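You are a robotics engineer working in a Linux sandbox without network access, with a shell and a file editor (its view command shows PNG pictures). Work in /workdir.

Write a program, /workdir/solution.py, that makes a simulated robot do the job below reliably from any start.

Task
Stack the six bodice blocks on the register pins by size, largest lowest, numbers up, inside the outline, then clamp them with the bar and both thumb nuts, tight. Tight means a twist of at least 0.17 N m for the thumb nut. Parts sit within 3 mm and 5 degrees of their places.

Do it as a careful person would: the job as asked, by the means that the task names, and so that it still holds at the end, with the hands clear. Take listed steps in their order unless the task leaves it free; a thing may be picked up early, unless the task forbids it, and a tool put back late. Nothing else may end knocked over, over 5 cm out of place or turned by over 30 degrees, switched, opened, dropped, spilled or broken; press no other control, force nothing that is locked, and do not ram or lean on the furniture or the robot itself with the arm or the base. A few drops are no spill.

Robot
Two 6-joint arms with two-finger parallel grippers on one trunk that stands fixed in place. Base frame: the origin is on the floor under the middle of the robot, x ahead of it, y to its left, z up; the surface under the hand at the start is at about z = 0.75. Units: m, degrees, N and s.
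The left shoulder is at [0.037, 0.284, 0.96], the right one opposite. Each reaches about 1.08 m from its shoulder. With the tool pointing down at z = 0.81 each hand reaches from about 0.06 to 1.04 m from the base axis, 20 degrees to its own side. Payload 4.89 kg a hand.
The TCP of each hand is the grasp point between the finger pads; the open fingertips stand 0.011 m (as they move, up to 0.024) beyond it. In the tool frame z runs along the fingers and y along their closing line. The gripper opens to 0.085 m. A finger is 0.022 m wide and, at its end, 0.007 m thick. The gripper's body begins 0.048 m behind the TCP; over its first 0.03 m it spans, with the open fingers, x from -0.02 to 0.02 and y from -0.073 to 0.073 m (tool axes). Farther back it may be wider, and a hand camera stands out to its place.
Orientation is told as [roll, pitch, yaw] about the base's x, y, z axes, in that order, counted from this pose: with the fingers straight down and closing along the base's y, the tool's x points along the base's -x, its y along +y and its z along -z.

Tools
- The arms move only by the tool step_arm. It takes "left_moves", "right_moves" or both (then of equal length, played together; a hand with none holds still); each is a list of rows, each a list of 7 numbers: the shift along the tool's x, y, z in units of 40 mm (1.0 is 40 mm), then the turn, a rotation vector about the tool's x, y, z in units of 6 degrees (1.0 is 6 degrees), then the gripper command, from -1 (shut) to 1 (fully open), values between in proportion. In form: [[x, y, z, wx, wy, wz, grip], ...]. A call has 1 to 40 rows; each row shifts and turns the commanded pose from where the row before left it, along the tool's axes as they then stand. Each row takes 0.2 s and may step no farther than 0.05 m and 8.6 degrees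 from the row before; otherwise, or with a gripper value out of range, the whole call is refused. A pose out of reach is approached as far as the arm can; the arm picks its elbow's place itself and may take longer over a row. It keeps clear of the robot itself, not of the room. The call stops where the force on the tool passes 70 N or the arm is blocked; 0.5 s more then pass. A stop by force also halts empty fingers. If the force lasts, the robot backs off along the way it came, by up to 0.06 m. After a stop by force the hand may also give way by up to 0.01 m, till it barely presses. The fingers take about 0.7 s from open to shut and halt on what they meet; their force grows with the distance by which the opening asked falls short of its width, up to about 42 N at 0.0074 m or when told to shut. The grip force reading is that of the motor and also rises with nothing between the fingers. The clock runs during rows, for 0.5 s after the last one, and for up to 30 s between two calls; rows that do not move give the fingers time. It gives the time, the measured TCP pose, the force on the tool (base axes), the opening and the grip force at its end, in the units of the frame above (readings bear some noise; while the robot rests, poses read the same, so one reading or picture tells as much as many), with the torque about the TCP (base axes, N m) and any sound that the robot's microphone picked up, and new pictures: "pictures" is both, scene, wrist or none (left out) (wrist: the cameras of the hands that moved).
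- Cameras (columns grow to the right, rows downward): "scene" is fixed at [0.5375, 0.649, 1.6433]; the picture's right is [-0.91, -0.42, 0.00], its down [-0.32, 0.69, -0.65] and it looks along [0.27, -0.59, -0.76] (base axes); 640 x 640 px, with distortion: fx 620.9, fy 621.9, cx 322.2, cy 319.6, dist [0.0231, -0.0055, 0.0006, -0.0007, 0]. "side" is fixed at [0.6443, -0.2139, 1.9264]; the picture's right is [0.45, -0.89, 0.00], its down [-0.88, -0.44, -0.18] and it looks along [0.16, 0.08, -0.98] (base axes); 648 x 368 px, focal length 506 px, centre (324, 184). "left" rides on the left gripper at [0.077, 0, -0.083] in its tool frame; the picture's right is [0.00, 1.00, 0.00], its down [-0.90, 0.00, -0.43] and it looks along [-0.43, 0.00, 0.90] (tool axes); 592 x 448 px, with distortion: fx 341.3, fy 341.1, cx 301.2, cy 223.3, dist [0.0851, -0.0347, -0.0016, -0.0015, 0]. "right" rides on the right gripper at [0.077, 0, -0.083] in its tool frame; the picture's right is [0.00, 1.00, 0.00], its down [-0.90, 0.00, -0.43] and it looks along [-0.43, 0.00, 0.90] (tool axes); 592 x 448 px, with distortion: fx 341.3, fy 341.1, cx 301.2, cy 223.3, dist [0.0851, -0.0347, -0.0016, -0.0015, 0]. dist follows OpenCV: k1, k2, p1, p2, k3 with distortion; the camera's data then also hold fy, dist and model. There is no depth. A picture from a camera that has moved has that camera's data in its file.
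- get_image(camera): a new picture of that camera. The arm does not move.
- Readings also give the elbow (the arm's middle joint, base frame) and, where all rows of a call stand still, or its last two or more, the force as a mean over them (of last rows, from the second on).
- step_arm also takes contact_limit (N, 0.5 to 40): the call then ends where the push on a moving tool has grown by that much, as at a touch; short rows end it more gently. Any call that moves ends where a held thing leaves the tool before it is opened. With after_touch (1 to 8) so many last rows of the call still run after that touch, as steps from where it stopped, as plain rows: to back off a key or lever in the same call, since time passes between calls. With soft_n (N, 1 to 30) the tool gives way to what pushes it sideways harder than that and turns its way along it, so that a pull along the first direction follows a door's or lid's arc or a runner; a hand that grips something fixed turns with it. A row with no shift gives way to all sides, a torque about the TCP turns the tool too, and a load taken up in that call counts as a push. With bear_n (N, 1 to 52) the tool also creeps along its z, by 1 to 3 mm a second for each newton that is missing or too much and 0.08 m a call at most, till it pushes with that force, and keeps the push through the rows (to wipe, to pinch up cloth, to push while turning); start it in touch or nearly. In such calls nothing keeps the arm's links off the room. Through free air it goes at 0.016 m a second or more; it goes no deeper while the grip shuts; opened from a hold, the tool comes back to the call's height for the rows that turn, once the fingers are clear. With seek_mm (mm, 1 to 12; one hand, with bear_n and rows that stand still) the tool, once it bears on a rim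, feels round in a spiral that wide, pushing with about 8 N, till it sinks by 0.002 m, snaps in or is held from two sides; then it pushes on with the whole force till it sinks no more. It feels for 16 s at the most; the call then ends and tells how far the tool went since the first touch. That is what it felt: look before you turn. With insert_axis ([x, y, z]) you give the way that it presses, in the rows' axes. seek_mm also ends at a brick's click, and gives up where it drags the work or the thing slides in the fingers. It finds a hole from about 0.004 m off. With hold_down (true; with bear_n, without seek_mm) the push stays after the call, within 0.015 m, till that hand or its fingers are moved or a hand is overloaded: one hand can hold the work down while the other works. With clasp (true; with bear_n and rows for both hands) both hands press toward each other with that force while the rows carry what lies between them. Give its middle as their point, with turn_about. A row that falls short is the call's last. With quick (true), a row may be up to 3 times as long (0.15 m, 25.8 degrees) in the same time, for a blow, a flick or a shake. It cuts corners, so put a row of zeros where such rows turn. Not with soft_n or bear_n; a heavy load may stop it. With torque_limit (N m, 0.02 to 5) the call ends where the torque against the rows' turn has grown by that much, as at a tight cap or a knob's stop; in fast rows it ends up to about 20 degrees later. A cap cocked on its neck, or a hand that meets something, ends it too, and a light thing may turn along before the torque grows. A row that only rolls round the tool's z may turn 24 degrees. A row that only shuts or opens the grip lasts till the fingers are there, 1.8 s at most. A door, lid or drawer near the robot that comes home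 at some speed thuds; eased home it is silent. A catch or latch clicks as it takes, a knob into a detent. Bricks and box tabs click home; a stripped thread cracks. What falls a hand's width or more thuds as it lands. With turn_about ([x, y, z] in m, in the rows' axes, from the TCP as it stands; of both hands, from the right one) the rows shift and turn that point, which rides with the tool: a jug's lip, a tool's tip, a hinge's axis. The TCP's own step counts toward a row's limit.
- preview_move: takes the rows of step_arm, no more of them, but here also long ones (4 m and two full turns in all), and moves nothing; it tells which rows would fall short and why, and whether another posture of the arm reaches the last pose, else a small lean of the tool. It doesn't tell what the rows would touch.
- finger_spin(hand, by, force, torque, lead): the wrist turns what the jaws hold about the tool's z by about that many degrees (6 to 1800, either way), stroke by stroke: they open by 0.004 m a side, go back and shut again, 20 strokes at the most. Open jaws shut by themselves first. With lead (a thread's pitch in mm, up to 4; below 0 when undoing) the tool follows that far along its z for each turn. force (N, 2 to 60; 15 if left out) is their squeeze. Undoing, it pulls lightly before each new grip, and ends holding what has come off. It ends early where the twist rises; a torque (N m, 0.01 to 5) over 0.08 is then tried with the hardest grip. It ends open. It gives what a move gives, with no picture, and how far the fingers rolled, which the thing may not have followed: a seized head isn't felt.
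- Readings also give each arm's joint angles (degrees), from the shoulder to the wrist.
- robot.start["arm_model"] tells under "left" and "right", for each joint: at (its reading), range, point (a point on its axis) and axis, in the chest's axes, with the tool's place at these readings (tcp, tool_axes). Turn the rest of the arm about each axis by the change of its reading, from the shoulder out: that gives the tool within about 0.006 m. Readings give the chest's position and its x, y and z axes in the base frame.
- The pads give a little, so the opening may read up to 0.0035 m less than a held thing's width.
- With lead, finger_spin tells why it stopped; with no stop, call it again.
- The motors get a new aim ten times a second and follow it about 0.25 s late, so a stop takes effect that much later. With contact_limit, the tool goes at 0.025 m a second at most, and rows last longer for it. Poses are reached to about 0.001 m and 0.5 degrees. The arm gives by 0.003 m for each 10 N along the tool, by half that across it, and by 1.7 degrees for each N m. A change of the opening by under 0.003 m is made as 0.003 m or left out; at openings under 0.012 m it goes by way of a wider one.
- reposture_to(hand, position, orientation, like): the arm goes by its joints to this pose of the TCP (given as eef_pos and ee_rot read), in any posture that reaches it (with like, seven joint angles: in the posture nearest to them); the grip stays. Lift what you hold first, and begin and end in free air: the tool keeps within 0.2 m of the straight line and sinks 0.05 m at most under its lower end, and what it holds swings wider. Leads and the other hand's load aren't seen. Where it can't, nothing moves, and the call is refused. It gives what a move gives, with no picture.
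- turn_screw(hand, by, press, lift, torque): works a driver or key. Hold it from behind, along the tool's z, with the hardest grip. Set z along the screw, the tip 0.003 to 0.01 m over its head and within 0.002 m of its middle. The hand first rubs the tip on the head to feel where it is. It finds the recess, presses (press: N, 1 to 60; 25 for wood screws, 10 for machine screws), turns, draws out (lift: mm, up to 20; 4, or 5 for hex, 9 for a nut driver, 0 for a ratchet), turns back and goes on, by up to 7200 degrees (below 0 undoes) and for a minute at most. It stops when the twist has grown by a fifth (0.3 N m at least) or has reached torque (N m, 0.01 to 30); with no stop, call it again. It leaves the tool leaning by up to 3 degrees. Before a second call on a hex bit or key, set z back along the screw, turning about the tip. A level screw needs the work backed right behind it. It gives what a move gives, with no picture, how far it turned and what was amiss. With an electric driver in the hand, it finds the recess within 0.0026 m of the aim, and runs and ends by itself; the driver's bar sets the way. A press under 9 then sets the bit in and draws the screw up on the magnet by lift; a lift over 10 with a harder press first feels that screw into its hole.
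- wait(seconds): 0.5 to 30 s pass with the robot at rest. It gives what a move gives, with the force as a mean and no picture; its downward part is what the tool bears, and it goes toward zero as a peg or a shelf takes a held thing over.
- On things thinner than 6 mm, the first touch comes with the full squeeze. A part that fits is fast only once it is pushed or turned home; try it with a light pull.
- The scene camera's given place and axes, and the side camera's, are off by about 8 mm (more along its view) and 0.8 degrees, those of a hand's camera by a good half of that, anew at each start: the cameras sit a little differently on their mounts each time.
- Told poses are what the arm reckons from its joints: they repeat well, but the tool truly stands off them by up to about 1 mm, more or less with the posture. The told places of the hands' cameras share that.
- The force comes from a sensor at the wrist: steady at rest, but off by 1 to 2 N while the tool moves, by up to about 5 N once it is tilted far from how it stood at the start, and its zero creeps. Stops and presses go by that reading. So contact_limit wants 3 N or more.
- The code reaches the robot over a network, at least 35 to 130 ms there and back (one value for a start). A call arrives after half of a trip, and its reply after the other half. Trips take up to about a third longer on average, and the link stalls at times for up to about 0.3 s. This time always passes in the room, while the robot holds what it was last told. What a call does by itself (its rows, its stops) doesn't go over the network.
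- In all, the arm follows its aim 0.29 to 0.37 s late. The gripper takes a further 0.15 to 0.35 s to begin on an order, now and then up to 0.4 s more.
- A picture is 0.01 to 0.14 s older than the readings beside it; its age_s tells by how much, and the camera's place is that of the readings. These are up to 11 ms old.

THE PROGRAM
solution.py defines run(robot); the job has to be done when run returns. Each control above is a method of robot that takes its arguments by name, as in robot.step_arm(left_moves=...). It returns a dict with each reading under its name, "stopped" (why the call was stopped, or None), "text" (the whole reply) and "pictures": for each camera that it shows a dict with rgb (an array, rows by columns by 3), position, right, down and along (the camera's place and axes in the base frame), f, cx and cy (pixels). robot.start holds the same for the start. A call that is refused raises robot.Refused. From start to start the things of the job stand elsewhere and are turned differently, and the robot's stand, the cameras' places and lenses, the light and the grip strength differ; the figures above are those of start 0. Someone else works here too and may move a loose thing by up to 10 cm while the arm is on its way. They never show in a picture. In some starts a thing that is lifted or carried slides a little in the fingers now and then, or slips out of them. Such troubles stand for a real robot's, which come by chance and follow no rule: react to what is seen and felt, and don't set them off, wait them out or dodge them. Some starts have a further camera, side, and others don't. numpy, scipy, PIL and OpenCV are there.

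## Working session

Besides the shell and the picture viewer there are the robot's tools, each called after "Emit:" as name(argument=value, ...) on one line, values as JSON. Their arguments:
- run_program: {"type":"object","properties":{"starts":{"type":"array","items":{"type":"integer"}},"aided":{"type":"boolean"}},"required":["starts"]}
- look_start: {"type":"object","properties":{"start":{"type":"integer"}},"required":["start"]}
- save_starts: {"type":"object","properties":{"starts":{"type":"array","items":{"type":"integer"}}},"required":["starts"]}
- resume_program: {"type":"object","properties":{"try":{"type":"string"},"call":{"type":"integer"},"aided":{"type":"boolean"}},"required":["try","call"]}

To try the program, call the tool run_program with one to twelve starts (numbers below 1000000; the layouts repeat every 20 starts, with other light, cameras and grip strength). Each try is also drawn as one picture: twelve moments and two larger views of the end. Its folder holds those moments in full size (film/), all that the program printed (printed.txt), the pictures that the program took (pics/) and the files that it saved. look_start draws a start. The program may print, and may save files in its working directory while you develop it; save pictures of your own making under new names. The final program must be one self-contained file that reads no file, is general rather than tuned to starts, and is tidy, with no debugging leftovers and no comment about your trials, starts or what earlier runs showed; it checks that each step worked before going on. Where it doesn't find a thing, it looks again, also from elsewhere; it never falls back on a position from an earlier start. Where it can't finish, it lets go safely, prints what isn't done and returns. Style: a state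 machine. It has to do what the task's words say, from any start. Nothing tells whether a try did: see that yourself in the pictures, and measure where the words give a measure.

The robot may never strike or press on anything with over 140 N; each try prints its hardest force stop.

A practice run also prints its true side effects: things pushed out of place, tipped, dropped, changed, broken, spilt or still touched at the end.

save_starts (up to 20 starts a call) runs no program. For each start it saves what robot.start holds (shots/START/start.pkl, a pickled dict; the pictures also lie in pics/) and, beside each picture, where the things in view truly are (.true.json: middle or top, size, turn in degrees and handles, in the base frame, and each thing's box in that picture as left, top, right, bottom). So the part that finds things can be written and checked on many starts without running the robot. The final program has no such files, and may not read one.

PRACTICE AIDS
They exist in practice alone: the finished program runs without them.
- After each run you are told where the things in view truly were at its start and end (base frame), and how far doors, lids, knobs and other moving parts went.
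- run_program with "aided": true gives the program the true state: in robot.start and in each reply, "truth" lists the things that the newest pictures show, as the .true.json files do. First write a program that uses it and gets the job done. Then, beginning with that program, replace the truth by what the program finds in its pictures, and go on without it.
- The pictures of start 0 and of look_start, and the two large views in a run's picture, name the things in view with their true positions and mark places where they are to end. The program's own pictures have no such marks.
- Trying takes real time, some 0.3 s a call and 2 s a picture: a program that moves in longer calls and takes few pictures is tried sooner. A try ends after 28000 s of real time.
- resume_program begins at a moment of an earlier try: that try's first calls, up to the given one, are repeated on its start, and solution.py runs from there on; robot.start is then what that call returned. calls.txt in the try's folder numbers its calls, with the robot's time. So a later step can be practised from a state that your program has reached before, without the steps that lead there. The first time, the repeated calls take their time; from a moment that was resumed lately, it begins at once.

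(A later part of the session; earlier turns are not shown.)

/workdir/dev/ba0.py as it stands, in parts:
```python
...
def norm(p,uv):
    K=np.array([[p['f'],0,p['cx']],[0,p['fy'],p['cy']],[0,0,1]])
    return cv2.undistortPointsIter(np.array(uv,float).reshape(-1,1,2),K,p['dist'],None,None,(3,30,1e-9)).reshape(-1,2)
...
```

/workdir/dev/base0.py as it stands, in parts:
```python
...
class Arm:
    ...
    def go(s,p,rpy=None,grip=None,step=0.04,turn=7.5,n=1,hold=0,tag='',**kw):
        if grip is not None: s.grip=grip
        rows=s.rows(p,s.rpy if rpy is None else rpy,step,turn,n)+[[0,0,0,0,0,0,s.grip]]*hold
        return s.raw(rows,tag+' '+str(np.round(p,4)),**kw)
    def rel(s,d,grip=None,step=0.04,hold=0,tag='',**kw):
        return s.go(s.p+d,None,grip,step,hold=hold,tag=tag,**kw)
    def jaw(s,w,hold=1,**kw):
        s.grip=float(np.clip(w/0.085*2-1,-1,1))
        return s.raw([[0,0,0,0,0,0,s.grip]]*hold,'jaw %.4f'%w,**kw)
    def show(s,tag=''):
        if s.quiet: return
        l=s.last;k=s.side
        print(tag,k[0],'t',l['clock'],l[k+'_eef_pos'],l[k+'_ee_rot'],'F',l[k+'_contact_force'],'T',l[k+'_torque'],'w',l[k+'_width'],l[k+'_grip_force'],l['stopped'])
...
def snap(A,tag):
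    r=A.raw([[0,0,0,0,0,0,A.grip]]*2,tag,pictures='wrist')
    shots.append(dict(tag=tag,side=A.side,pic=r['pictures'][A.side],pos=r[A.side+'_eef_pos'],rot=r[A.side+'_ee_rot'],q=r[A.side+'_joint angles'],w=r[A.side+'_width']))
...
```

```bash
cd /workdir; cat > dev/geo.py <<'E'
import pickle,numpy as np,cv2
np.set_printoptions(suppress=True,linewidth=150)
S=pickle.load(open('dev/cal0.pkl','rb'))
def proj(s,X):
    p=s['pic'];c=(X-s['P'])@s['R'];x=c[...,0]/c[...,2];y=c[...,1]/c[...,2];k1,k2,p1,p2,k3=p['dist'];r=x*x+y*y;g=1+k1*r+k2*r*r
    return np.stack([p['f']*(x*g+2*p1*x*y+p2*(r+2*x*x))+p['cx'],p['fy']*(y*g+p1*(r+2*y*y)+2*p2*x*y)+p['cy']],-1)
def rect(s,c,yaw,w,h,res):
    a=np.radians(yaw);ex=np.array([np.cos(a),np.sin(a),0]);ey=np.array([-np.sin(a),np.cos(a),0])
    u,v=np.meshgrid((np.arange(int(w/res))*res-w/2),(h/2-np.arange(int(h/res))*res))
    uv=proj(s,np.array(c)+u[...,None]*ex+v[...,None]*ey).astype(np.float32)
    return cv2.remap(s['pic']['rgb'][...,::-1],uv[...,0],uv[...,1],cv2.INTER_CUBIC)
if __name__=='__main__':
    B=[s for s in S if s['tag']=='block']
    C=[([0.85,0.232],-88),([0.849,0.32],-92),([0.844,0.417],-87),([0.808,-0.05],-91),([0.806,-0.138],-86),([0.808,-0.233],-90)]
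    ims=[rect(B[3*i+1],[*C[i][0],0.7737],C[i][1],0.075,0.13,0.00015) for i in range(6)]
    cv2.imwrite('v/a.png',np.vstack([np.hstack(ims[:3]),np.hstack(ims[3:])]))
    o=[s['pic']['rgb'][...,::-1] for s in S if s['tag'] in('bar','nut','low')]
    cv2.imwrite('v/b.png',np.vstack([np.hstack(o[:3]),np.hstack(o[3:])]))
E
python3 dev/geo.py
```

```text
(no output)
```

View /workdir/v/a.png

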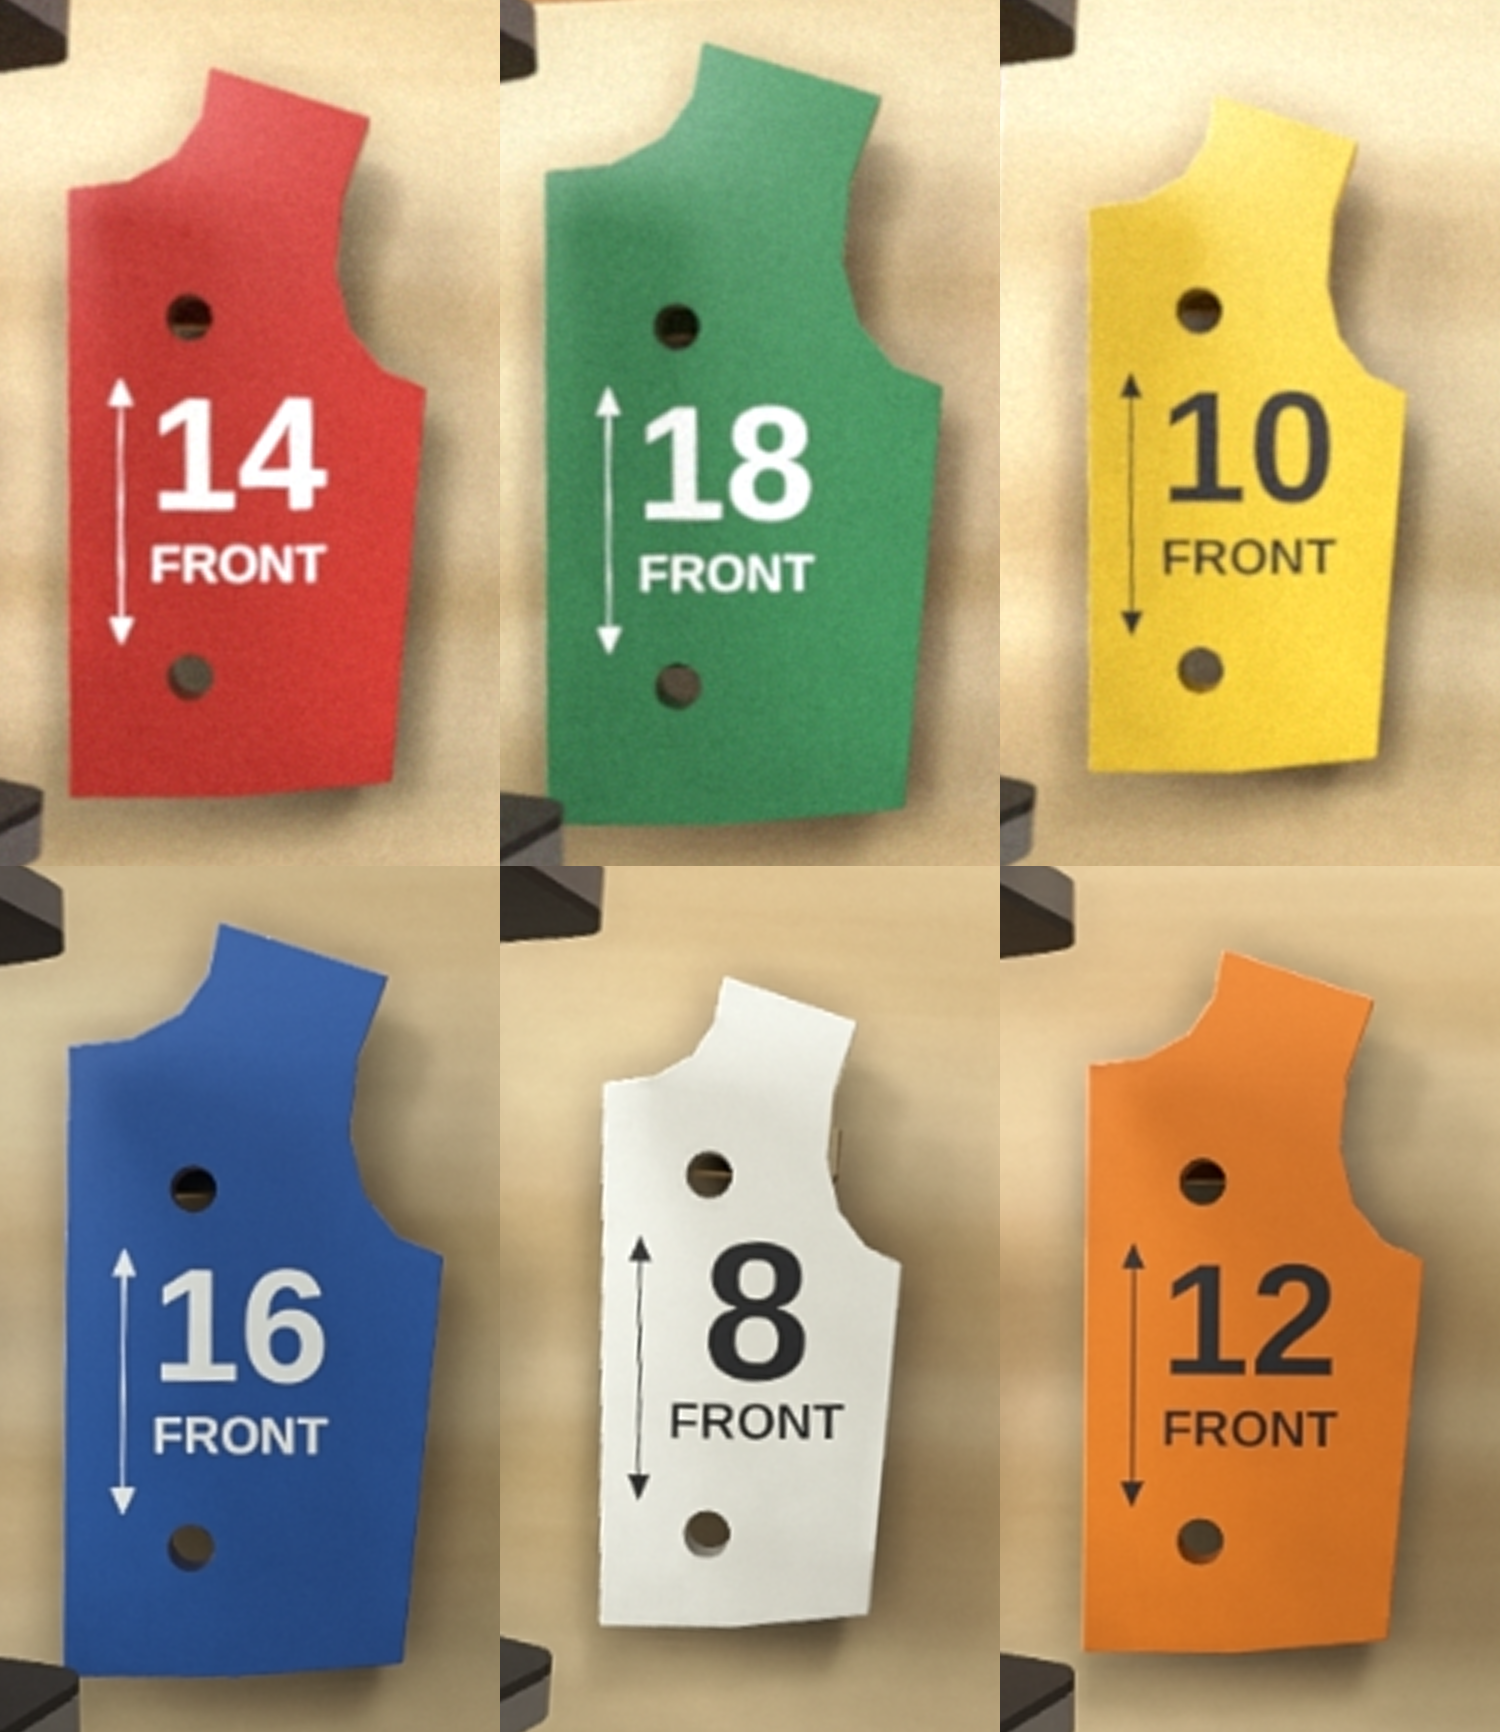

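View /workdir/v/b.png

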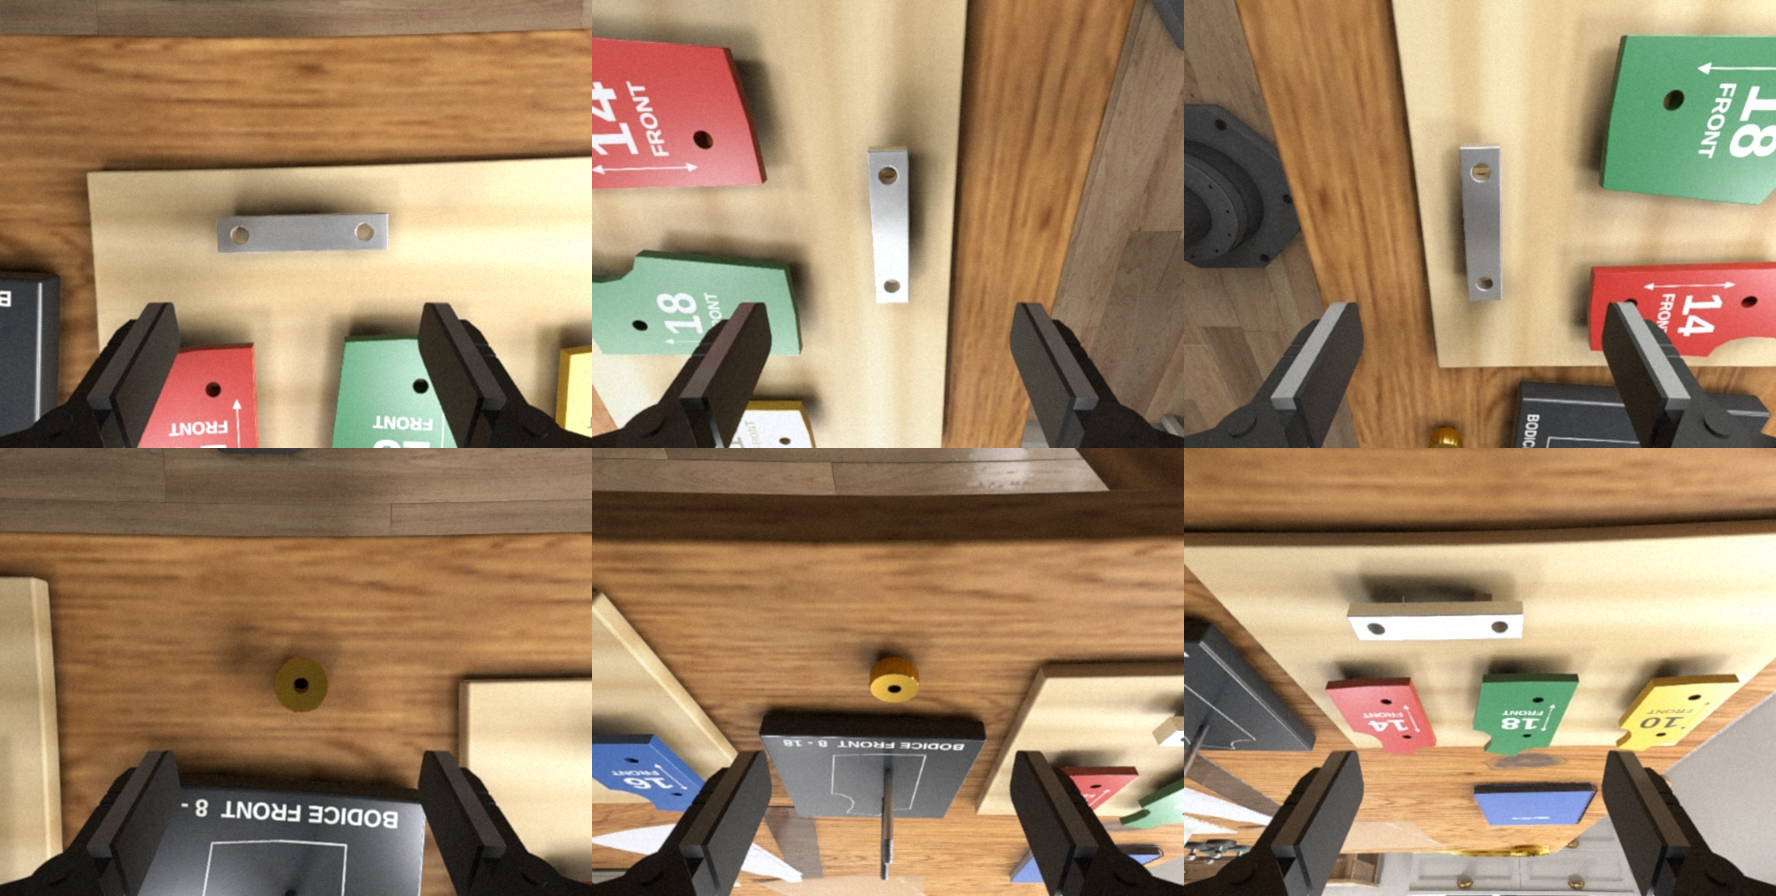

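```bash
cd /workdir; cat > dev/geo2.py <<'E'
exec(open('dev/geo.py').read().split("if __name__")[0])
from scipy.ndimage import map_coordinates,gaussian_filter1d
from scipy.optimize import least_squares
def samp(s,X):
    uv=proj(s,X); im=s['pic']['rgb'].astype(np.float32)
    return np.stack([map_coordinates(im[...,c],[uv[...,1],uv[...,0]],order=3) for c in range(3)],-1)
def frame(c,yaw):
    a=np.radians(yaw); return np.array(c),np.array([[np.cos(a),np.sin(a),0],[-np.sin(a),np.cos(a),0]])
def edge(s,F,p,n,r=1.5,ridge=False):
    t=np.arange(-r,r+.01,0.05); q=p[:,None]+n[:,None]*t[None,:,None]
    v=samp(s,F[0]+q@F[1]/1000)
    g=-gaussian_filter1d(v.mean(-1),5,axis=1,order=2) if ridge else np.linalg.norm(gaussian_filter1d(v,3,axis=1,order=1),axis=-1)
    return p+n*t[g.argmax(1)][:,None]
def circle(s,F,c,r0,rng=1.5):
    a=np.linspace(0,2*np.pi,60,endpoint=False);n=np.c_[np.cos(a),np.sin(a)];x=np.r_[c,r0]
    for it in range(3):
        q=edge(s,F,x[:2]+n*x[2],n,rng if it==0 else 0.8)
        x=least_squares(lambda x:np.linalg.norm(q-x[:2],axis=1)-x[2],x,loss='cauchy',f_scale=.1).x
    return x
def poly(s,F,V,ridge=False,rng=2):
    for it in range(3):
        Ls=[]
        for a,b in zip(V,np.roll(V,-1,0)):
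            l=np.linalg.norm(b-a);d=(b-a)/l;n=np.array([d[1],-d[0]]);t=np.arange(1,l-1,.3)
            q=edge(s,F,a+t[:,None]*d,np.tile(n,(len(t),1)),rng if it==0 else 1,ridge)
            x=least_squares(lambda x:(q-a)@n-x[0]-x[1]*t,[0,0],loss='cauchy',f_scale=.1).x
            Ls.append((a+n*x[0],d+n*x[1]))
        W=[]
        for (a,d),(b,e) in zip(Ls[-1:]+Ls[:-1],Ls):
            k=np.linalg.solve(np.c_[d,-e],b-a);W.append(a+k[0]*d)
        W=np.array(W); V=np.where(np.linalg.norm(W-V,axis=1)[:,None]<4,W,V)
    return V
V14=np.array([(-18.1,-45),(5.9,-44.9),(30.1,-42.5),(35.3,16.2),(28.9,18.9),(23.9,25.2),(22,33.8),(22.7,45),(26.8,56.9),(3.1,64.4),(1.9,57.2),(-1.9,51.2),(-8.9,47.4),(-18.2,46.2)])
if __name__=='__main__':
  B=[s for s in S if s['tag']=='block']
  C=[([0.85,0.232],-88,14,(190.5,497)),([0.849,0.32],-92,18,(177,507)),([0.844,0.417],-87,10,(200,490)),([0.808,-0.05],-91,16,(192,502)),([0.806,-0.138],-86,8,(208,488)),([0.808,-0.233],-90,12,(201,495))]
  res={}
  for i,(c,yaw,n,px) in enumerate(C):
    for s in B[3*i+1:3*i+3]:
        F=frame([*c,0.7737 if i<3 else 0.7735],yaw); F=(F[0]+np.array([px[0]*.15-37.5,65-px[1]*.15])@F[1]/1000,F[1])
        h1=circle(s,F,[0,27],3.5);h2=circle(s,F,[0,-27],3.5);d=h1[:2]-h2[:2];k=54/np.linalg.norm(d)
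        F=frame(F[0]+(h1[:2]+h2[:2])/2@F[1]/1000,yaw+np.degrees(np.arctan2(-d[0],d[1])))
        V=poly(s,F,V14*[1+(n-14)*1.5/54,1+(n-14)*2/110]-[0,(n-14)*.22])*k
        print(n,round(54/k,2),h1[2].round(2),h2[2].round(2),V.round(1).tolist()); res.setdefault(n,[]).append(V)
  N=np.array([n for n in res for _ in res[n]]);A=np.array([v for n in res for v in res[n]])
  # model: unit shape * (w,l) - offset
  w=54+1.5*(N-14);l=110+2*(N-14)
  U=(A-A[:,:1])/np.c_[w,l][:,None]; print(np.median(U,0).round(4).T,U.std(0).round(4).T); print(np.c_[N,A[:,0],(A[:,0,0]+A[:,-1,0])/2,A[:,3,0],A[:,9,1]].round(2))
E
python3 dev/geo2.py; cat > dev/geo3.py <<'E'
exec(open('dev/geo.py').read().split("if __name__")[0])
P=[s for s in S if s['tag']=='plate']
ims=np.array([rect(s,[0.835,0.092,0.7667],-94,0.15,0.17,0.00015) for s in P])
cv2.imwrite('v/a.png',np.median(ims,0).astype(np.uint8))
ims=[rect(s,[0.835,0.092,0.8207],-94,0.04,0.09,0.0002) for s in P]
cv2.imwrite('v/b.png',np.vstack([np.hstack(ims[:7]),np.hstack(ims[7:14])]))
E
python3 dev/geo3.py
```

```text
14 53.98 3.43 3.44 [[-18.0, -45.0], [6.0, -45.0], [30.1, -42.8], [35.5, 16.3], [28.7, 19.0], [24.0, 25.8], [22.3, 33.3], [22.5, 42.7], [27.6, 56.7], [3.3, 64.6], [2.0, 57.2], [-1.9, 51.4], [-9.1, 47.5], [-18.1, 46.4]]
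14 53.97 3.38 3.42 [[-18.1, -45.0], [6.9, -44.9], [30.2, -42.8], [35.4, 16.4], [28.8, 19.1], [24.0, 25.1], [22.0, 34.1], [23.0, 44.9], [27.2, 56.9], [3.3, 64.5], [2.0, 57.2], [-2.0, 51.4], [-9.2, 47.4], [-18.2, 46.4]]
18 53.92 3.39 3.48 [[-19.7, -47.8], [5.8, -47.8], [33.7, -45.6], [40.0, 17.9], [32.7, 20.8], [27.7, 26.3], [25.2, 35.6], [25.7, 46.9], [31.4, 61.4], [4.1, 69.8], [2.8, 61.9], [-1.7, 55.6], [-9.8, 51.4], [-19.6, 50.4]]
18 53.95 3.38 3.46 [[-19.7, -47.8], [8.4, -47.8], [33.9, -45.5], [39.9, 18.0], [32.9, 20.6], [27.4, 27.2], [24.8, 36.6], [26.0, 48.8], [30.7, 61.5], [4.1, 69.7], [2.5, 61.6], [-1.9, 55.5], [-9.9, 51.4], [-19.7, 50.3]]
10 53.93 3.39 3.42 [[-16.9, -42.1], [5.1, -42.3], [26.3, -40.2], [31.1, 14.5], [25.2, 17.7], [21.0, 23.0], [19.3, 31.1], [20.3, 42.0], [23.6, 52.4], [2.9, 59.5], [1.0, 52.7], [-2.8, 46.6], [-8.2, 43.4], [-16.2, 42.4]]
10 54.0 3.38 3.42 [[-16.9, -42.2], [5.8, -42.1], [26.2, -40.1], [31.0, 14.6], [25.7, 17.0], [20.9, 22.9], [19.2, 30.8], [20.0, 40.7], [23.3, 52.1], [2.9, 59.0], [1.6, 53.5], [-2.5, 47.3], [-7.5, 44.4], [-16.9, 41.7]]
16 53.86 3.45 3.5 [[-19.0, -46.6], [7.1, -46.3], [32.0, -44.2], [37.7, 17.2], [30.7, 19.9], [25.8, 26.4], [23.4, 35.5], [24.8, 47.2], [29.3, 59.1], [3.8, 67.1], [2.2, 59.3], [-1.9, 53.4], [-9.6, 49.4], [-18.8, 48.2]]
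16 53.88 3.44 3.47 [[-18.9, -46.5], [5.3, -46.5], [31.8, -44.2], [37.7, 16.9], [31.2, 20.1], [25.6, 27.0], [23.5, 35.5], [24.4, 46.2], [29.6, 59.1], [3.6, 67.2], [2.3, 59.5], [-1.6, 53.7], [-9.8, 49.4], [-18.8, 48.4]]
8 53.98 3.46 3.47 [[-16.0, -40.7], [3.5, -40.9], [24.4, -38.9], [28.9, 13.9], [23.6, 16.3], [19.5, 21.8], [17.7, 29.2], [18.5, 39.3], [21.9, 50.2], [2.0, 56.9], [0.5, 49.9], [-2.6, 45.2], [-8.3, 41.9], [-16.0, 40.8]]
8 53.98 3.44 3.49 [[-16.1, -40.7], [3.8, -40.8], [24.4, -38.9], [28.9, 13.7], [23.5, 16.4], [19.4, 21.8], [17.7, 29.8], [18.5, 38.9], [22.0, 50.2], [1.8, 57.0], [0.6, 50.0], [-2.5, 45.2], [-8.3, 41.8], [-16.0, 40.8]]
12 54.03 3.49 3.48 [[-17.1, -43.5], [4.9, -43.6], [28.1, -41.5], [33.2, 15.8], [27.4, 18.1], [22.5, 24.3], [20.5, 32.4], [21.6, 44.6], [26.0, 54.1], [3.0, 61.6], [1.8, 54.7], [-2.0, 49.1], [-8.7, 45.4], [-17.1, 44.2]]
12 54.0 3.47 3.5 [[-17.9, -43.5], [5.5, -43.6], [28.2, -41.5], [33.3, 15.4], [27.3, 18.2], [22.6, 24.0], [20.5, 32.7], [21.6, 44.1], [25.8, 54.3], [3.1, 61.5], [1.6, 54.4], [-2.1, 49.0], [-8.7, 45.5], [-17.0, 44.1]]
[[ 0.      0.4516  0.8947  0.9955  0.8771  0.7861  0.7476  0.7648  0.8453  0.3977  0.3718  0.2992  0.1659  0.001 ]
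 [ 0.     -0.0001  0.0191  0.5572  0.5824  0.638   0.7164  0.8171  0.9261  0.9957  0.9288  0.8764  0.8408  0.831 ]] [[0.     0.0163 0.0051 0.0046 0.0061 0.0054 0.0048 0.0069 0.0054 0.0069 0.0051 0.0042 0.0099 0.006 ]
 [0.     0.001  0.0006 0.0015 0.0018 0.0039 0.0037 0.0093 0.0019 0.0022 0.0034 0.0023 0.0027 0.003 ]]
[[ 14.   -18.02 -44.96 -18.05  35.5   64.57]
 [ 14.   -18.07 -45.01 -18.11  35.41  64.49]
 [ 18.   -19.69 -47.84 -19.65  40.    69.84]
 [ 18.   -19.71 -47.78 -19.7   39.93  69.67]
 [ 10.   -16.89 -42.1  -16.53  31.09  59.46]
 [ 10.   -16.87 -42.16 -16.86  31.    59.03]
 [ 16.   -19.04 -46.56 -18.93  37.74  67.11]
 [ 16.   -18.94 -46.5  -18.86  37.69  67.24]
 [  8.   -16.01 -40.74 -16.02  28.9   56.93]
 [  8.   -16.06 -40.74 -16.05  28.89  56.96]
 [ 12.   -17.12 -43.5  -17.09  33.15  61.59]
 [ 12.   -17.92 -43.54 -17.47  33.27  61.52]]
```

View /workdir/v/a.png

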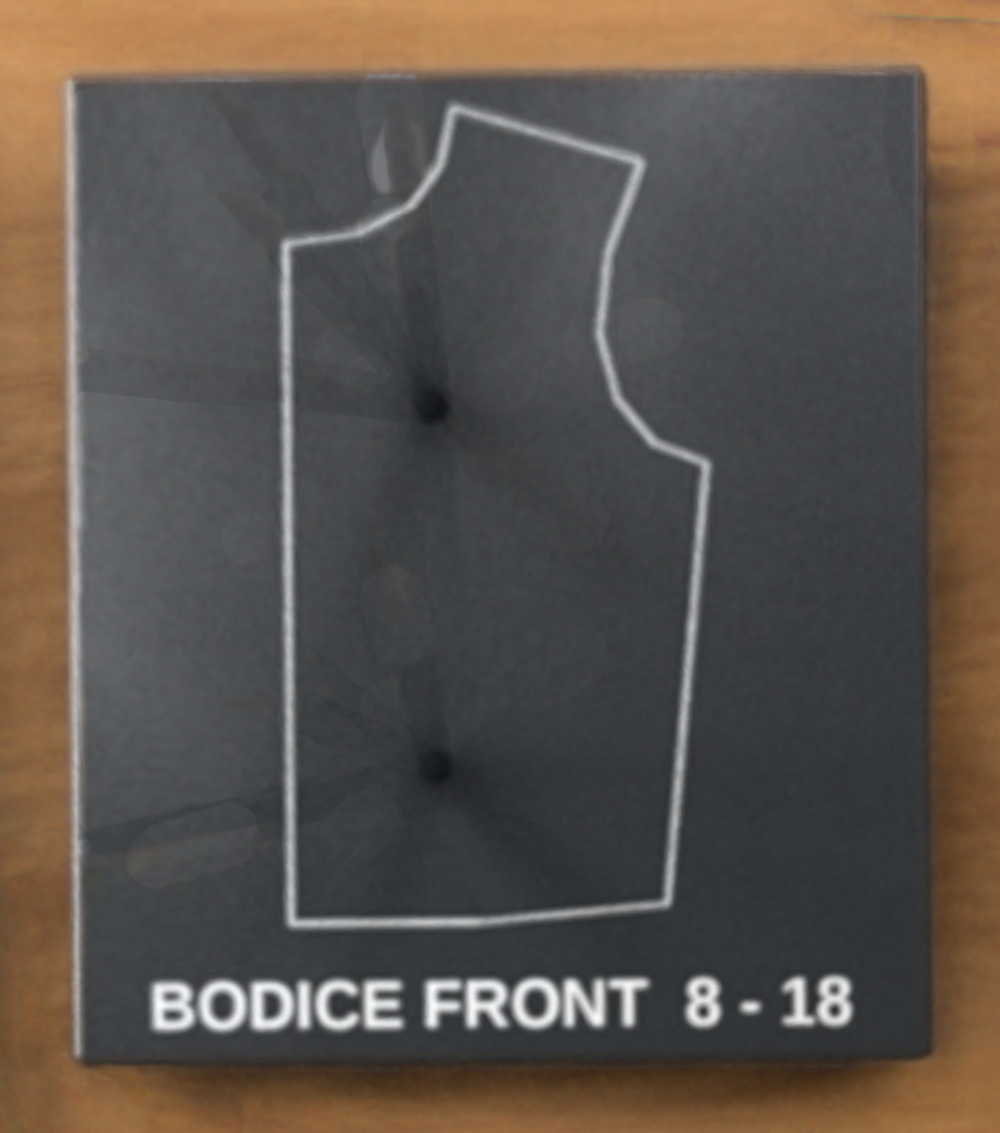

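View /workdir/v/b.png

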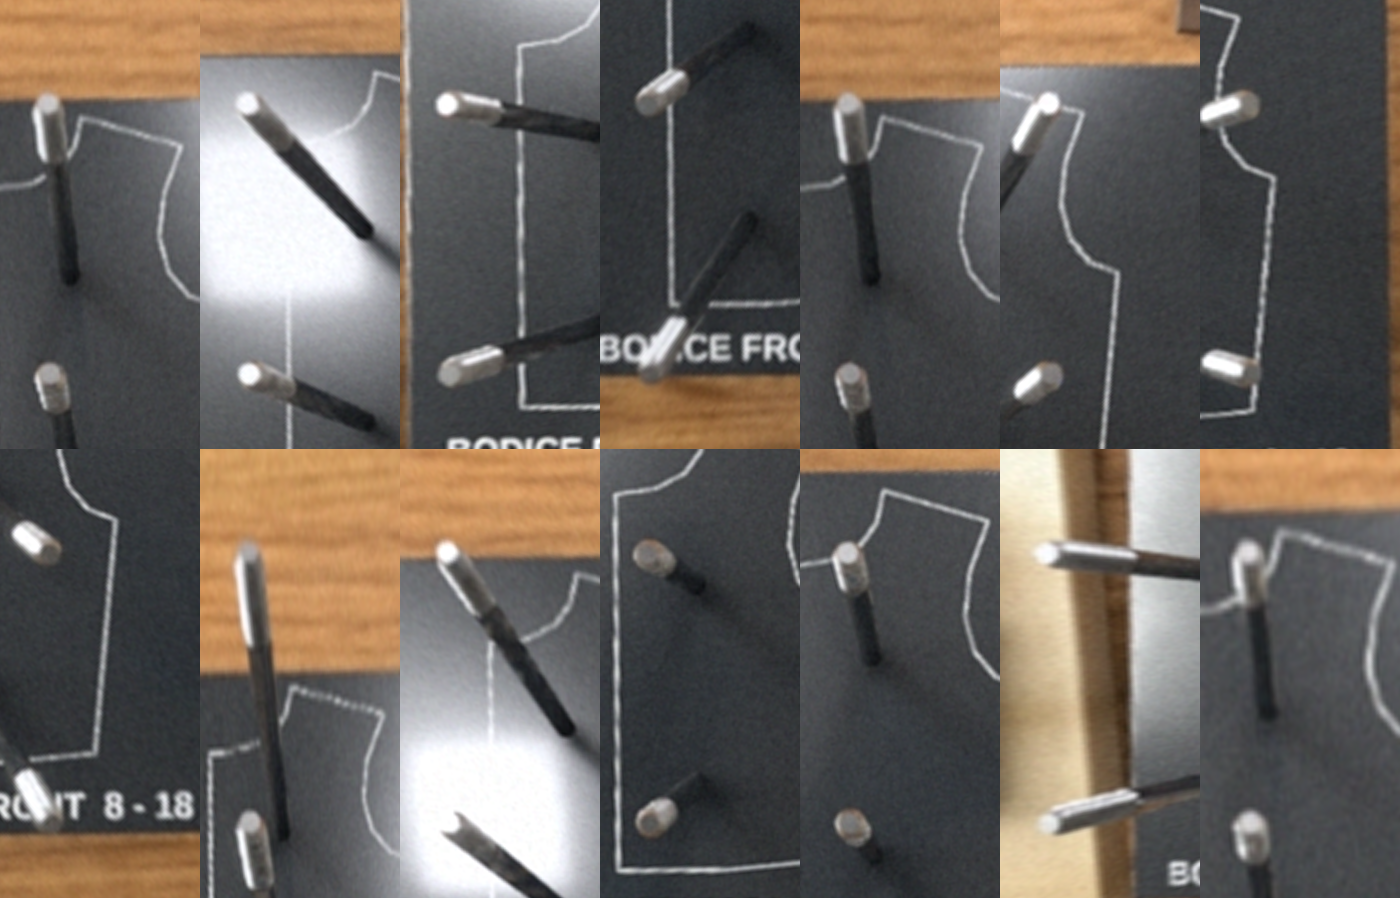

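```bash
cd /workdir; cat > dev/geo4.py <<'E'
exec(open('dev/geo2.py').read().split("if __name__")[0])
P=[s for s in S if s['tag']=='plate']
px=np.array([(291,921),(480,922),(668,905),(707,463),(655,443),(617,398),(601,332),(610,250),(641,161),(456,108),(441,163),(411,207),(360,232),(286,244)])
V0=np.c_[px[:,0]*.15-75,85-px[:,1]*.15]
F=frame([0.835,0.092,0.7667],-94)
Vs=np.array([poly(s,F,V0,True) for s in P]); V=np.median(Vs,0); print(V.round(2).T, np.median(abs(Vs-V),0).round(2).T)
# pin tops
for z in (0.820,0.8205,0.821):
  F2=frame([0.835,0.092,z],-94)
  c=np.array([[circle(s,F2,c,2.0,0.9) for c in ([-10.3,24],[-9.7,-30])] for s in P])
  m=np.median(c,0);print(z,m.round(2).tolist(),np.median(abs(c-m),0).round(2).tolist())
  if z==0.8205: mm=m
o=mm[:,:2].mean(0); d=V[-1]-V[0]; print('cf angle',np.degrees(np.arctan2(-d[0],d[1]))); d2=mm[0,:2]-mm[1,:2]; print('pin angle',np.degrees(np.arctan2(-d2[0],d2[1])),np.linalg.norm(d2))
a=np.arctan2(-d[0],d[1]);R=np.array([[np.cos(a),-np.sin(a)],[np.sin(a),np.cos(a)]])
print(((V-o)@R).round(2).tolist()); print('origin',F[0]+o@F[1]/1000,-94+np.degrees(a))
E4=np.array([poly(s,F,np.array([(-63.5,-74),(64.5,-73.5),(63,75),(-64,73)])) for s in P]); print(((np.median(E4,0)-o)@R).round(2))
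for s in S:
    if s['tag']=='bar':
        F=frame([0.743,0.279,0.7755],1); print([circle(s,F,c,3.7).round(2) for c in ([0,27],[0,-27])],poly(s,F,np.array([(-8.,-37),(8,-37),(8,37),(-8,37)])).round(1).tolist())
    if s['tag']=='nut':
        F=frame([0.716,0.107,0.7645],0); print(circle(s,F,[0,0],3).round(2),circle(s,F,[0,0],12).round(2))
F=frame([0.849,0.32,0.7737],-92);s=[s for s in S if s['tag']=='block'][4]
print([F[0]+circle(s,F,c,3.5)[:2]@F[1]/1000 for c in ([-11,16],[-10.8,-38])])
E
python3 dev/geo4.py
```

```text
Traceback (most recent call last):
  File "/workdir/dev/geo4.py", line 1, in <module>
    exec(open('dev/geo2.py').read().split("if __name__")[0])
    ~~~~^^^^^^^^^^^^^^^^^^^^^^^^^^^^^^^^^^^^^^^^^^^^^^^^^^^^
  File "<string>", line 1
    exec(open('dev/geo.py').read().split("
                                         ^
SyntaxError: unterminated string literal (detected at line 1)
```

```bash
cd /workdir; sed -i "1s/.*/exec(open('dev\/geo2.py').read().rsplit('if __name__',1)[0])/" dev/geo4.py; python3 dev/geo4.py
```

```text
[[-31.42  -3.09  25.09  30.91  23.05  17.49  14.91  16.05  21.07  -7.23  -8.94 -13.28 -21.49 -32.24]
 [-53.47 -53.24 -50.55  15.59  18.57  25.32  34.83  46.89  60.75  68.98  60.42  54.35  49.98  48.59]] [[0.08 0.37 0.11 0.11 0.09 0.12 0.1  0.14 0.09 0.07 0.09 0.17 0.26 0.06]
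 [0.04 0.06 0.09 0.09 0.08 0.19 0.2  0.15 0.08 0.04 0.15 0.11 0.22 0.13]]
0.82 [[-10.7, 24.77, 2.14], [-10.29, -29.52, 2.15]] [[0.21, 0.3, 0.06], [0.39, 0.32, 0.07]]
0.8205 [[-10.7, 24.53, 2.11], [-9.99, -29.65, 2.13]] [[0.12, 0.1, 0.04], [0.31, 0.18, 0.07]]
0.821 [[-10.48, 24.15, 2.1], [-9.92, -29.77, 2.13]] [[0.12, 0.05, 0.05], [0.11, 0.07, 0.07]]
cf angle 0.46071399707016203
pin angle 0.7548049427460778 54.18504557753433
[[-21.48, -50.74], [6.85, -50.74], [35.05, -48.28], [41.4, 17.81], [33.57, 20.85], [28.06, 27.65], [25.56, 37.18], [26.8, 49.23], [31.92, 63.05], [3.7, 71.51], [1.91, 62.97], [-2.48, 56.93], [-10.72, 52.62], [-21.48, 51.32]]
origin [0.83317197 0.10250082 0.7667    ] -93.53928600292984
[[-53.43 -70.97]
 [ 74.59 -71.55]
 [ 74.08  76.76]
 [-52.9   76.45]]
[array([ 0.12, 28.11,  3.77]), array([  0.17, -26.21,   4.07])] [[-8.4, -35.9], [7.4, -35.8], [7.5, 37.2], [-7.5, 38.2]]
[array([ 0.01, 28.03,  3.78]), array([  0.3 , -25.91,   3.73])] [[-8.0, -35.4], [8.0, -35.3], [7.7, 37.8], [-7.6, 37.8]]
[array([-0.07, 27.68,  3.87]), array([  0.13, -25.74,   3.58])] [[-8.0, -36.0], [7.4, -35.7], [7.1, 37.3], [-8.0, 37.3]]
[0.43 0.88 3.24] [ 0.05  0.59 11.63]
[1.79 0.86 3.05] [ 1.71  0.91 11.46]
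[array([0.86540574, 0.33053172, 0.7737    ]), array([0.81150771, 0.33214532, 0.7737    ])]
```

```bash
cd /workdir; cat dev/base0.py > solution.py; cat >> solution.py <<'E'
def at(o,yaw,x,y):
    a=np.radians(yaw); return np.array([o[0]+x*np.cos(a)-y*np.sin(a),o[1]+x*np.sin(a)+y*np.cos(a)])
def settle(A,p,rpy):
    A.go(p,rpy,hold=1); A.go(p,rpy,hold=1)
def run(robot):
    L=Arm(robot,'left')
    L.go([0.755,0.40,0.85],[0,0,0])
    for w in (0.085,0.07,0.06,0.045,0.032,0.024,0.016,0.0):
        L.jaw(w)
        L.go([0.755,0.40,0.79])
        L.go([0.755,0.40,0.765],step=0.001,contact_limit=4,tag='touch')
        L.last=robot.wait(0.5); L.show('rest')
        L.go([0.755,0.40,0.795])
        snap(L,'fingers')
    L.go([0.755,0.40,0.83],grip=1)
    o=[0.83846,0.33134];yaw=-91.7
    g=at(o,yaw,0.0102,0.018)
    L.go([*g,0.83],[0,0,yaw+90]); L.jaw(0.072)
    settle(L,[*g,0.7877],[0,0,yaw+90]); snap(L,'pre')
    L.jaw(0); snap(L,'grip')
    L.rel([0,0,0.07]); snap(L,'held')
    P=[0.8332,0.1025];py=-93.4
    g=at(P,py,0.0102,0.018)
    L.go([*g,0.857],[0,0,py+90]); settle(L,[*g,0.8445],[0,0,py+90]); snap(L,'over')
    L.go([*g,0.775],step=0.003,contact_limit=5,tag='down'); snap(L,'down')
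    L.jaw(0.072); L.rel([0,0,0.09]); snap(L,'after')
    # nut
    n=[0.7163,0.1078]
    L.go([*n,0.86],[0,0,90]); L.jaw(0.04); settle(L,[*n,0.7775],[0,0,90]); snap(L,'nutpre')
    L.jaw(0); L.rel([0,0,0.08]); snap(L,'nutheld')
    g=at(P,py,0,-0.027)
    L.go([*g,0.857],[0,0,0]); settle(L,[*g,0.851],[0,0,0]); snap(L,'nutover')
    L.go([*g,0.825],step=0.001,contact_limit=5,tag='down'); snap(L,'nutdown')
    r=robot.finger_spin(hand='left',by=360,lead=1.0); print(r['text']); print(r.keys()); L.last=r
    L.grip=r['left_width']/0.085*2-1; snap(L,'spun')
    pickle.dump(shots,open('shots.pkl','wb'))
E
```

```text
(no output)
```

Emit:
run_program(starts=[0])

```text
start 0: the program crashed; ended at 10 s after 4 calls; force stops 0; side effects: nest board a is still touched; picture: runs/005_start0/film.png
truly, at the start (base frame, m): register plate middle [0.835, 0.092, 0.785], turned -94.0 degrees; bodice block middle [0.849, 0.32, 0.77], turned -92.0 degrees; bodice block middle [0.808, -0.05, 0.77], turned -91.0 degrees; bodice block middle [0.85, 0.232, 0.77], turned -88.0 degrees; bodice block middle [0.808, -0.233, 0.77], turned -90.0 degrees; bodice block middle [0.844, 0.417, 0.77], turned -87.0 degrees; bodice block middle [0.806, -0.138, 0.77], turned -86.0 degrees; clamp bar middle [0.743, 0.279, 0.771], turned 1.0 degrees; thumb nut middle [0.716, 0.107, 0.757], turned 68.0 degrees; thumb nut middle [0.705, -0.074, 0.766], turned -105.0 degrees; top rail middle [0.738, -0.425, 0.772], turned -90.0 degrees; binding reel middle [0.841, -0.342, 0.786], turned 0.0 degrees; nut parts board middle [0.778, -0.142, 0.758], turned -89.0 degrees; binding reel middle [0.841, -0.396, 0.786], turned 0.0 degrees; binding reel middle [0.841, -0.45, 0.786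], turned 0.0 degrees; reel parts board middle [0.798, -0.45, 0.758], turned -90.0 degrees
truly, at the end (base frame, m): register plate middle [0.835, 0.092, 0.785], turned -94.0 degrees; bodice block middle [0.849, 0.32, 0.77], turned -92.0 degrees; bodice block middle [0.808, -0.05, 0.77], turned -91.0 degrees; bodice block middle [0.85, 0.232, 0.77], turned -88.0 degrees; bodice block middle [0.808, -0.233, 0.77], turned -90.0 degrees; bodice block middle [0.844, 0.417, 0.77], turned -87.0 degrees; bodice block middle [0.806, -0.138, 0.77], turned -86.0 degrees; clamp bar middle [0.743, 0.279, 0.771], turned 1.0 degrees; thumb nut middle [0.716, 0.107, 0.757], turned 68.0 degrees; thumb nut middle [0.705, -0.074, 0.766], turned -105.0 degrees; bar parts board middle [0.817, 0.321, 0.758], turned -89.0 degrees; top rail middle [0.738, -0.425, 0.772], turned -90.0 degrees; binding reel middle [0.841, -0.342, 0.786], turned 0.0 degrees; nut parts board middle [0.778, -0.142, 0.758], turned -89.0 degrees; binding reel middle [0.841, -0.396, 0.786], turned 0.0 degrees; binding reel middle [0.841, -0.45, 0.786], turned 0.0 degrees
 [0.755 0.4   0.85 ] l t 2.7 [0.7549, 0.401, 0.8499] [-0.1, 0.1, 0.0] F [-0.5, -0.1, -0.1] T [0.01, -0.08, -0.02] w 0.0853 0.0 None
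jaw 0.0850 l t 3.5 [0.7547, 0.4008, 0.85] [0.0, 0.0, 0.0] F [-0.3, 0.0, -0.1] T [-0.01, -0.07, -0.01] w 0.0853 0.0 None
 [0.755 0.4   0.79 ] l t 4.6 [0.7551, 0.3997, 0.7904] [0.0, 0.0, 0.0] F [0.2, 0.0, 0.5] T [-0.01, 0.01, 0.01] w 0.0853 0.1 None
touch [0.755 0.4   0.765] l t 9.9 [0.7553, 0.4, 0.7699] [0.0, 0.0, 0.0] F [0.1, 0.1, 0.9] T [-0.01, 0.0, 0.01] w 0.0853 0.1 stopped in row 24 (left hand): the force on the tool changed by as much as was asked; the commanded pose now lies on the row's line, as far along as the tool got
Traceback (most recent call last):
  File "solution.py", line 59, in run
    L.last=robot.wait(0.5); L.show('rest')
           ~~~~~~~~~~^^^^^
TypeError: Robot.__getattr__.<locals>.call() takes 0 positional arguments but 1 was given
```

```bash
cd /workdir; sed -i 's/robot.wait(0.5)/robot.wait(seconds=0.5)/' solution.py
```

```text
(no output)
```

Emit:
run_program(starts=[0])

```text
start 0: the program ran to its end; ended at 152 s after 84 calls; force stops 0; side effects: none; picture: runs/006_start0/film.png
truly, at the start (base frame, m): register plate middle [0.835, 0.092, 0.785], turned -94.0 degrees; bodice block middle [0.849, 0.32, 0.77], turned -92.0 degrees; bodice block middle [0.808, -0.05, 0.77], turned -91.0 degrees; bodice block middle [0.85, 0.232, 0.77], turned -88.0 degrees; bodice block middle [0.808, -0.233, 0.77], turned -90.0 degrees; bodice block middle [0.844, 0.417, 0.77], turned -87.0 degrees; bodice block middle [0.806, -0.138, 0.77], turned -86.0 degrees; clamp bar middle [0.743, 0.279, 0.771], turned 1.0 degrees; thumb nut middle [0.716, 0.107, 0.757], turned 68.0 degrees; thumb nut middle [0.705, -0.074, 0.766], turned -105.0 degrees; top rail middle [0.738, -0.425, 0.772], turned -90.0 degrees; binding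 reel middle [0.841, -0.342, 0.786], turned 0.0 degrees; nut parts board middle [0.778, -0.142, 0.758], turned -89.0 degrees; binding reel middle [0.841, -0.396, 0.786], turned 0.0 degrees; binding reel middle [0.841, -0.45, 0.786], turned 0.0 degrees; reel parts board middle [0.798, -0.45, 0.758], turned -90.0 degrees
truly, at the end (base frame, m): register plate middle [0.835, 0.092, 0.785], turned -94.0 degrees; bodice block middle [0.842, 0.091, 0.769], turned -94.0 degrees; bodice block middle [0.808, -0.05, 0.77], turned -91.0 degrees; bodice block middle [0.85, 0.232, 0.77], turned -88.0 degrees; bodice block middle [0.808, -0.233, 0.77], turned -90.0 degrees; bodice block middle [0.844, 0.417, 0.77], turned -87.0 degrees; bodice block middle [0.806, -0.138, 0.77], turned -86.0 degrees; clamp bar middle [0.743, 0.279, 0.771], turned 1.0 degrees; thumb nut middle [0.806, 0.103, 0.822], turned -22.0 degrees; thumb nut middle [0.705, -0.074, 0.766], turned -105.0 degrees; bar parts board middle [0.817, 0.321, 0.758], turned -89.0 degrees; nut parts board middle [0.778, -0.142, 0.758], turned -89.0 degrees; top rail middle [0.738, -0.425, 0.772], turned -90.0 degrees; binding reel middle [0.841, -0.342, 0.786], turned 0.0 degrees; binding reel middle [0.841, -0.396, 0.786], turned 0.0 degrees; back pattern piece middle [1.119, -0.13, 0.751], its own corners [[0.966, -0.076, 0.75], [1.032, -0.257, 0.75], [1.335, -0.088, 0.753], [1.335, -0.063, 0.753]], 100% lying open
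 t 111.4 [0.7157, 0.1075, 0.8572] [0.2, 0.2, 89.9] F [0.3, 0.0, -0.9] T [0.01, 0.04, 0.0] w 0.0239 41.7 None
nutheld l t 112.5 [0.7159, 0.1074, 0.8573] [0.1, 0.2, 89.9] F [0.3, -0.3, -0.7] T [0.06, 0.04, 0.0] w 0.0239 41.6 None
 [0.8062 0.1041 0.857 ] l t 115.5 [0.8056, 0.1042, 0.8578] [0.1, -0.1, 0.0] F [-0.1, 0.3, -0.3] T [-0.04, -0.02, -0.01] w 0.0239 42.0 None
 [0.8062 0.1041 0.851 ] l t 116.6 [0.8067, 0.1041, 0.8508] [0.2, -0.2, 0.2] F [0.2, 0.0, -0.4] T [-0.01, 0.01, 0.0] w 0.0239 42.2 None
 [0.8062 0.1041 0.851 ] l t 117.7 [0.8068, 0.1041, 0.8507] [0.0, 0.3, -0.3] F [0.0, 0.2, -0.5] T [-0.03, 0.02, 0.01] w 0.0239 42.5 None
nutover l t 118.7 [0.8068, 0.1041, 0.8507] [0.0, 0.3, -0.3] F [0.2, 0.1, -0.5] T [-0.01, 0.03, 0.0] w 0.0239 41.6 None
down [0.8062 0.1041 0.825 ] l t 121.1 [0.8062, 0.1039, 0.8434] [0.0, 0.3, -0.3] F [-0.2, -0.2, 0.5] T [0.06, 0.02, 0.02] w 0.0239 41.5 stopped in row 9 (left hand): the force on the tool changed by as much as was asked; the commanded pose now lies on the row's line, as far along as the tool got
nutdown l t 122.2 [0.8062, 0.1039, 0.8434] [0.0, 0.3, -0.3] F [0.0, -0.1, 0.2] T [0.04, -0.01, 0.02] w 0.0239 41.9 None
clock: 151.3
left_eef_pos: [0.8063, 0.104, 0.843]
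left_ee_rot: [-0.4, 0.3, -0.1]
left_contact_force: [0.1, 0.0, -0.5]
left_mean force: [0.14, -0.03, -0.35]
left_torque: [-0.01, 0.03, 0.0]
left_width: 0.0357
left_grip_force: 0.0
left_joint angles: [13.3, 51.6, 0.0, 59.1, 110.5, 89.5, 13.1]
left_elbow: [0.382, 0.337, 1.224]
right_eef_pos: [0.6314, -0.2594, 1.0804]
right_ee_rot: [0.0, 0.0, 0.0]
right_contact_force: [0.0, -0.1, 0.2]
right_mean force: [-0.02, 0.09, 0.04]
right_torque: [0.03, 0.0, 0.01]
right_width: 0.0853
right_grip_force: 0.1
right_joint angles: [2.7, 12.2, 0.0, 85.6, 97.8, 90.0, 2.7]
right_elbow: [0.1489, -0.409, 1.375]
chest position: [-0.0, -0.0001, 0.9598]
chest axes: [[1.0, 0.0, 0.0], [0.0, 1.0, 0.0], [0.0, 0.0, 1.0]]
fingers rolled: 360.0
strokes: 4
dict_keys(['stopped', 'text', 'clock', 'left_eef_pos', 'left_ee_rot', 'left_contact_force', 'left_mean force', 'left_torque', 'left_width', 'left_grip_force', 'left_joint angles', 'left_elbow', 'right_eef_pos', 'right_ee_rot', 'right_contact_force', 'right_mean force', 'right_torque', 'right_width', 'right_grip_force', 'right_joint angles', 'right_elbow', 'chest position', 'chest axes', 'fingers rolled', 'strokes', 'pictures'])
spun l t 152.3 [0.8063, 0.104, 0.843] [-0.4, 0.3, -0.1] F [0.0, 0.2, -0.4] T [-0.03, 0.01, -0.01] w 0.0357 0.1 None
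```

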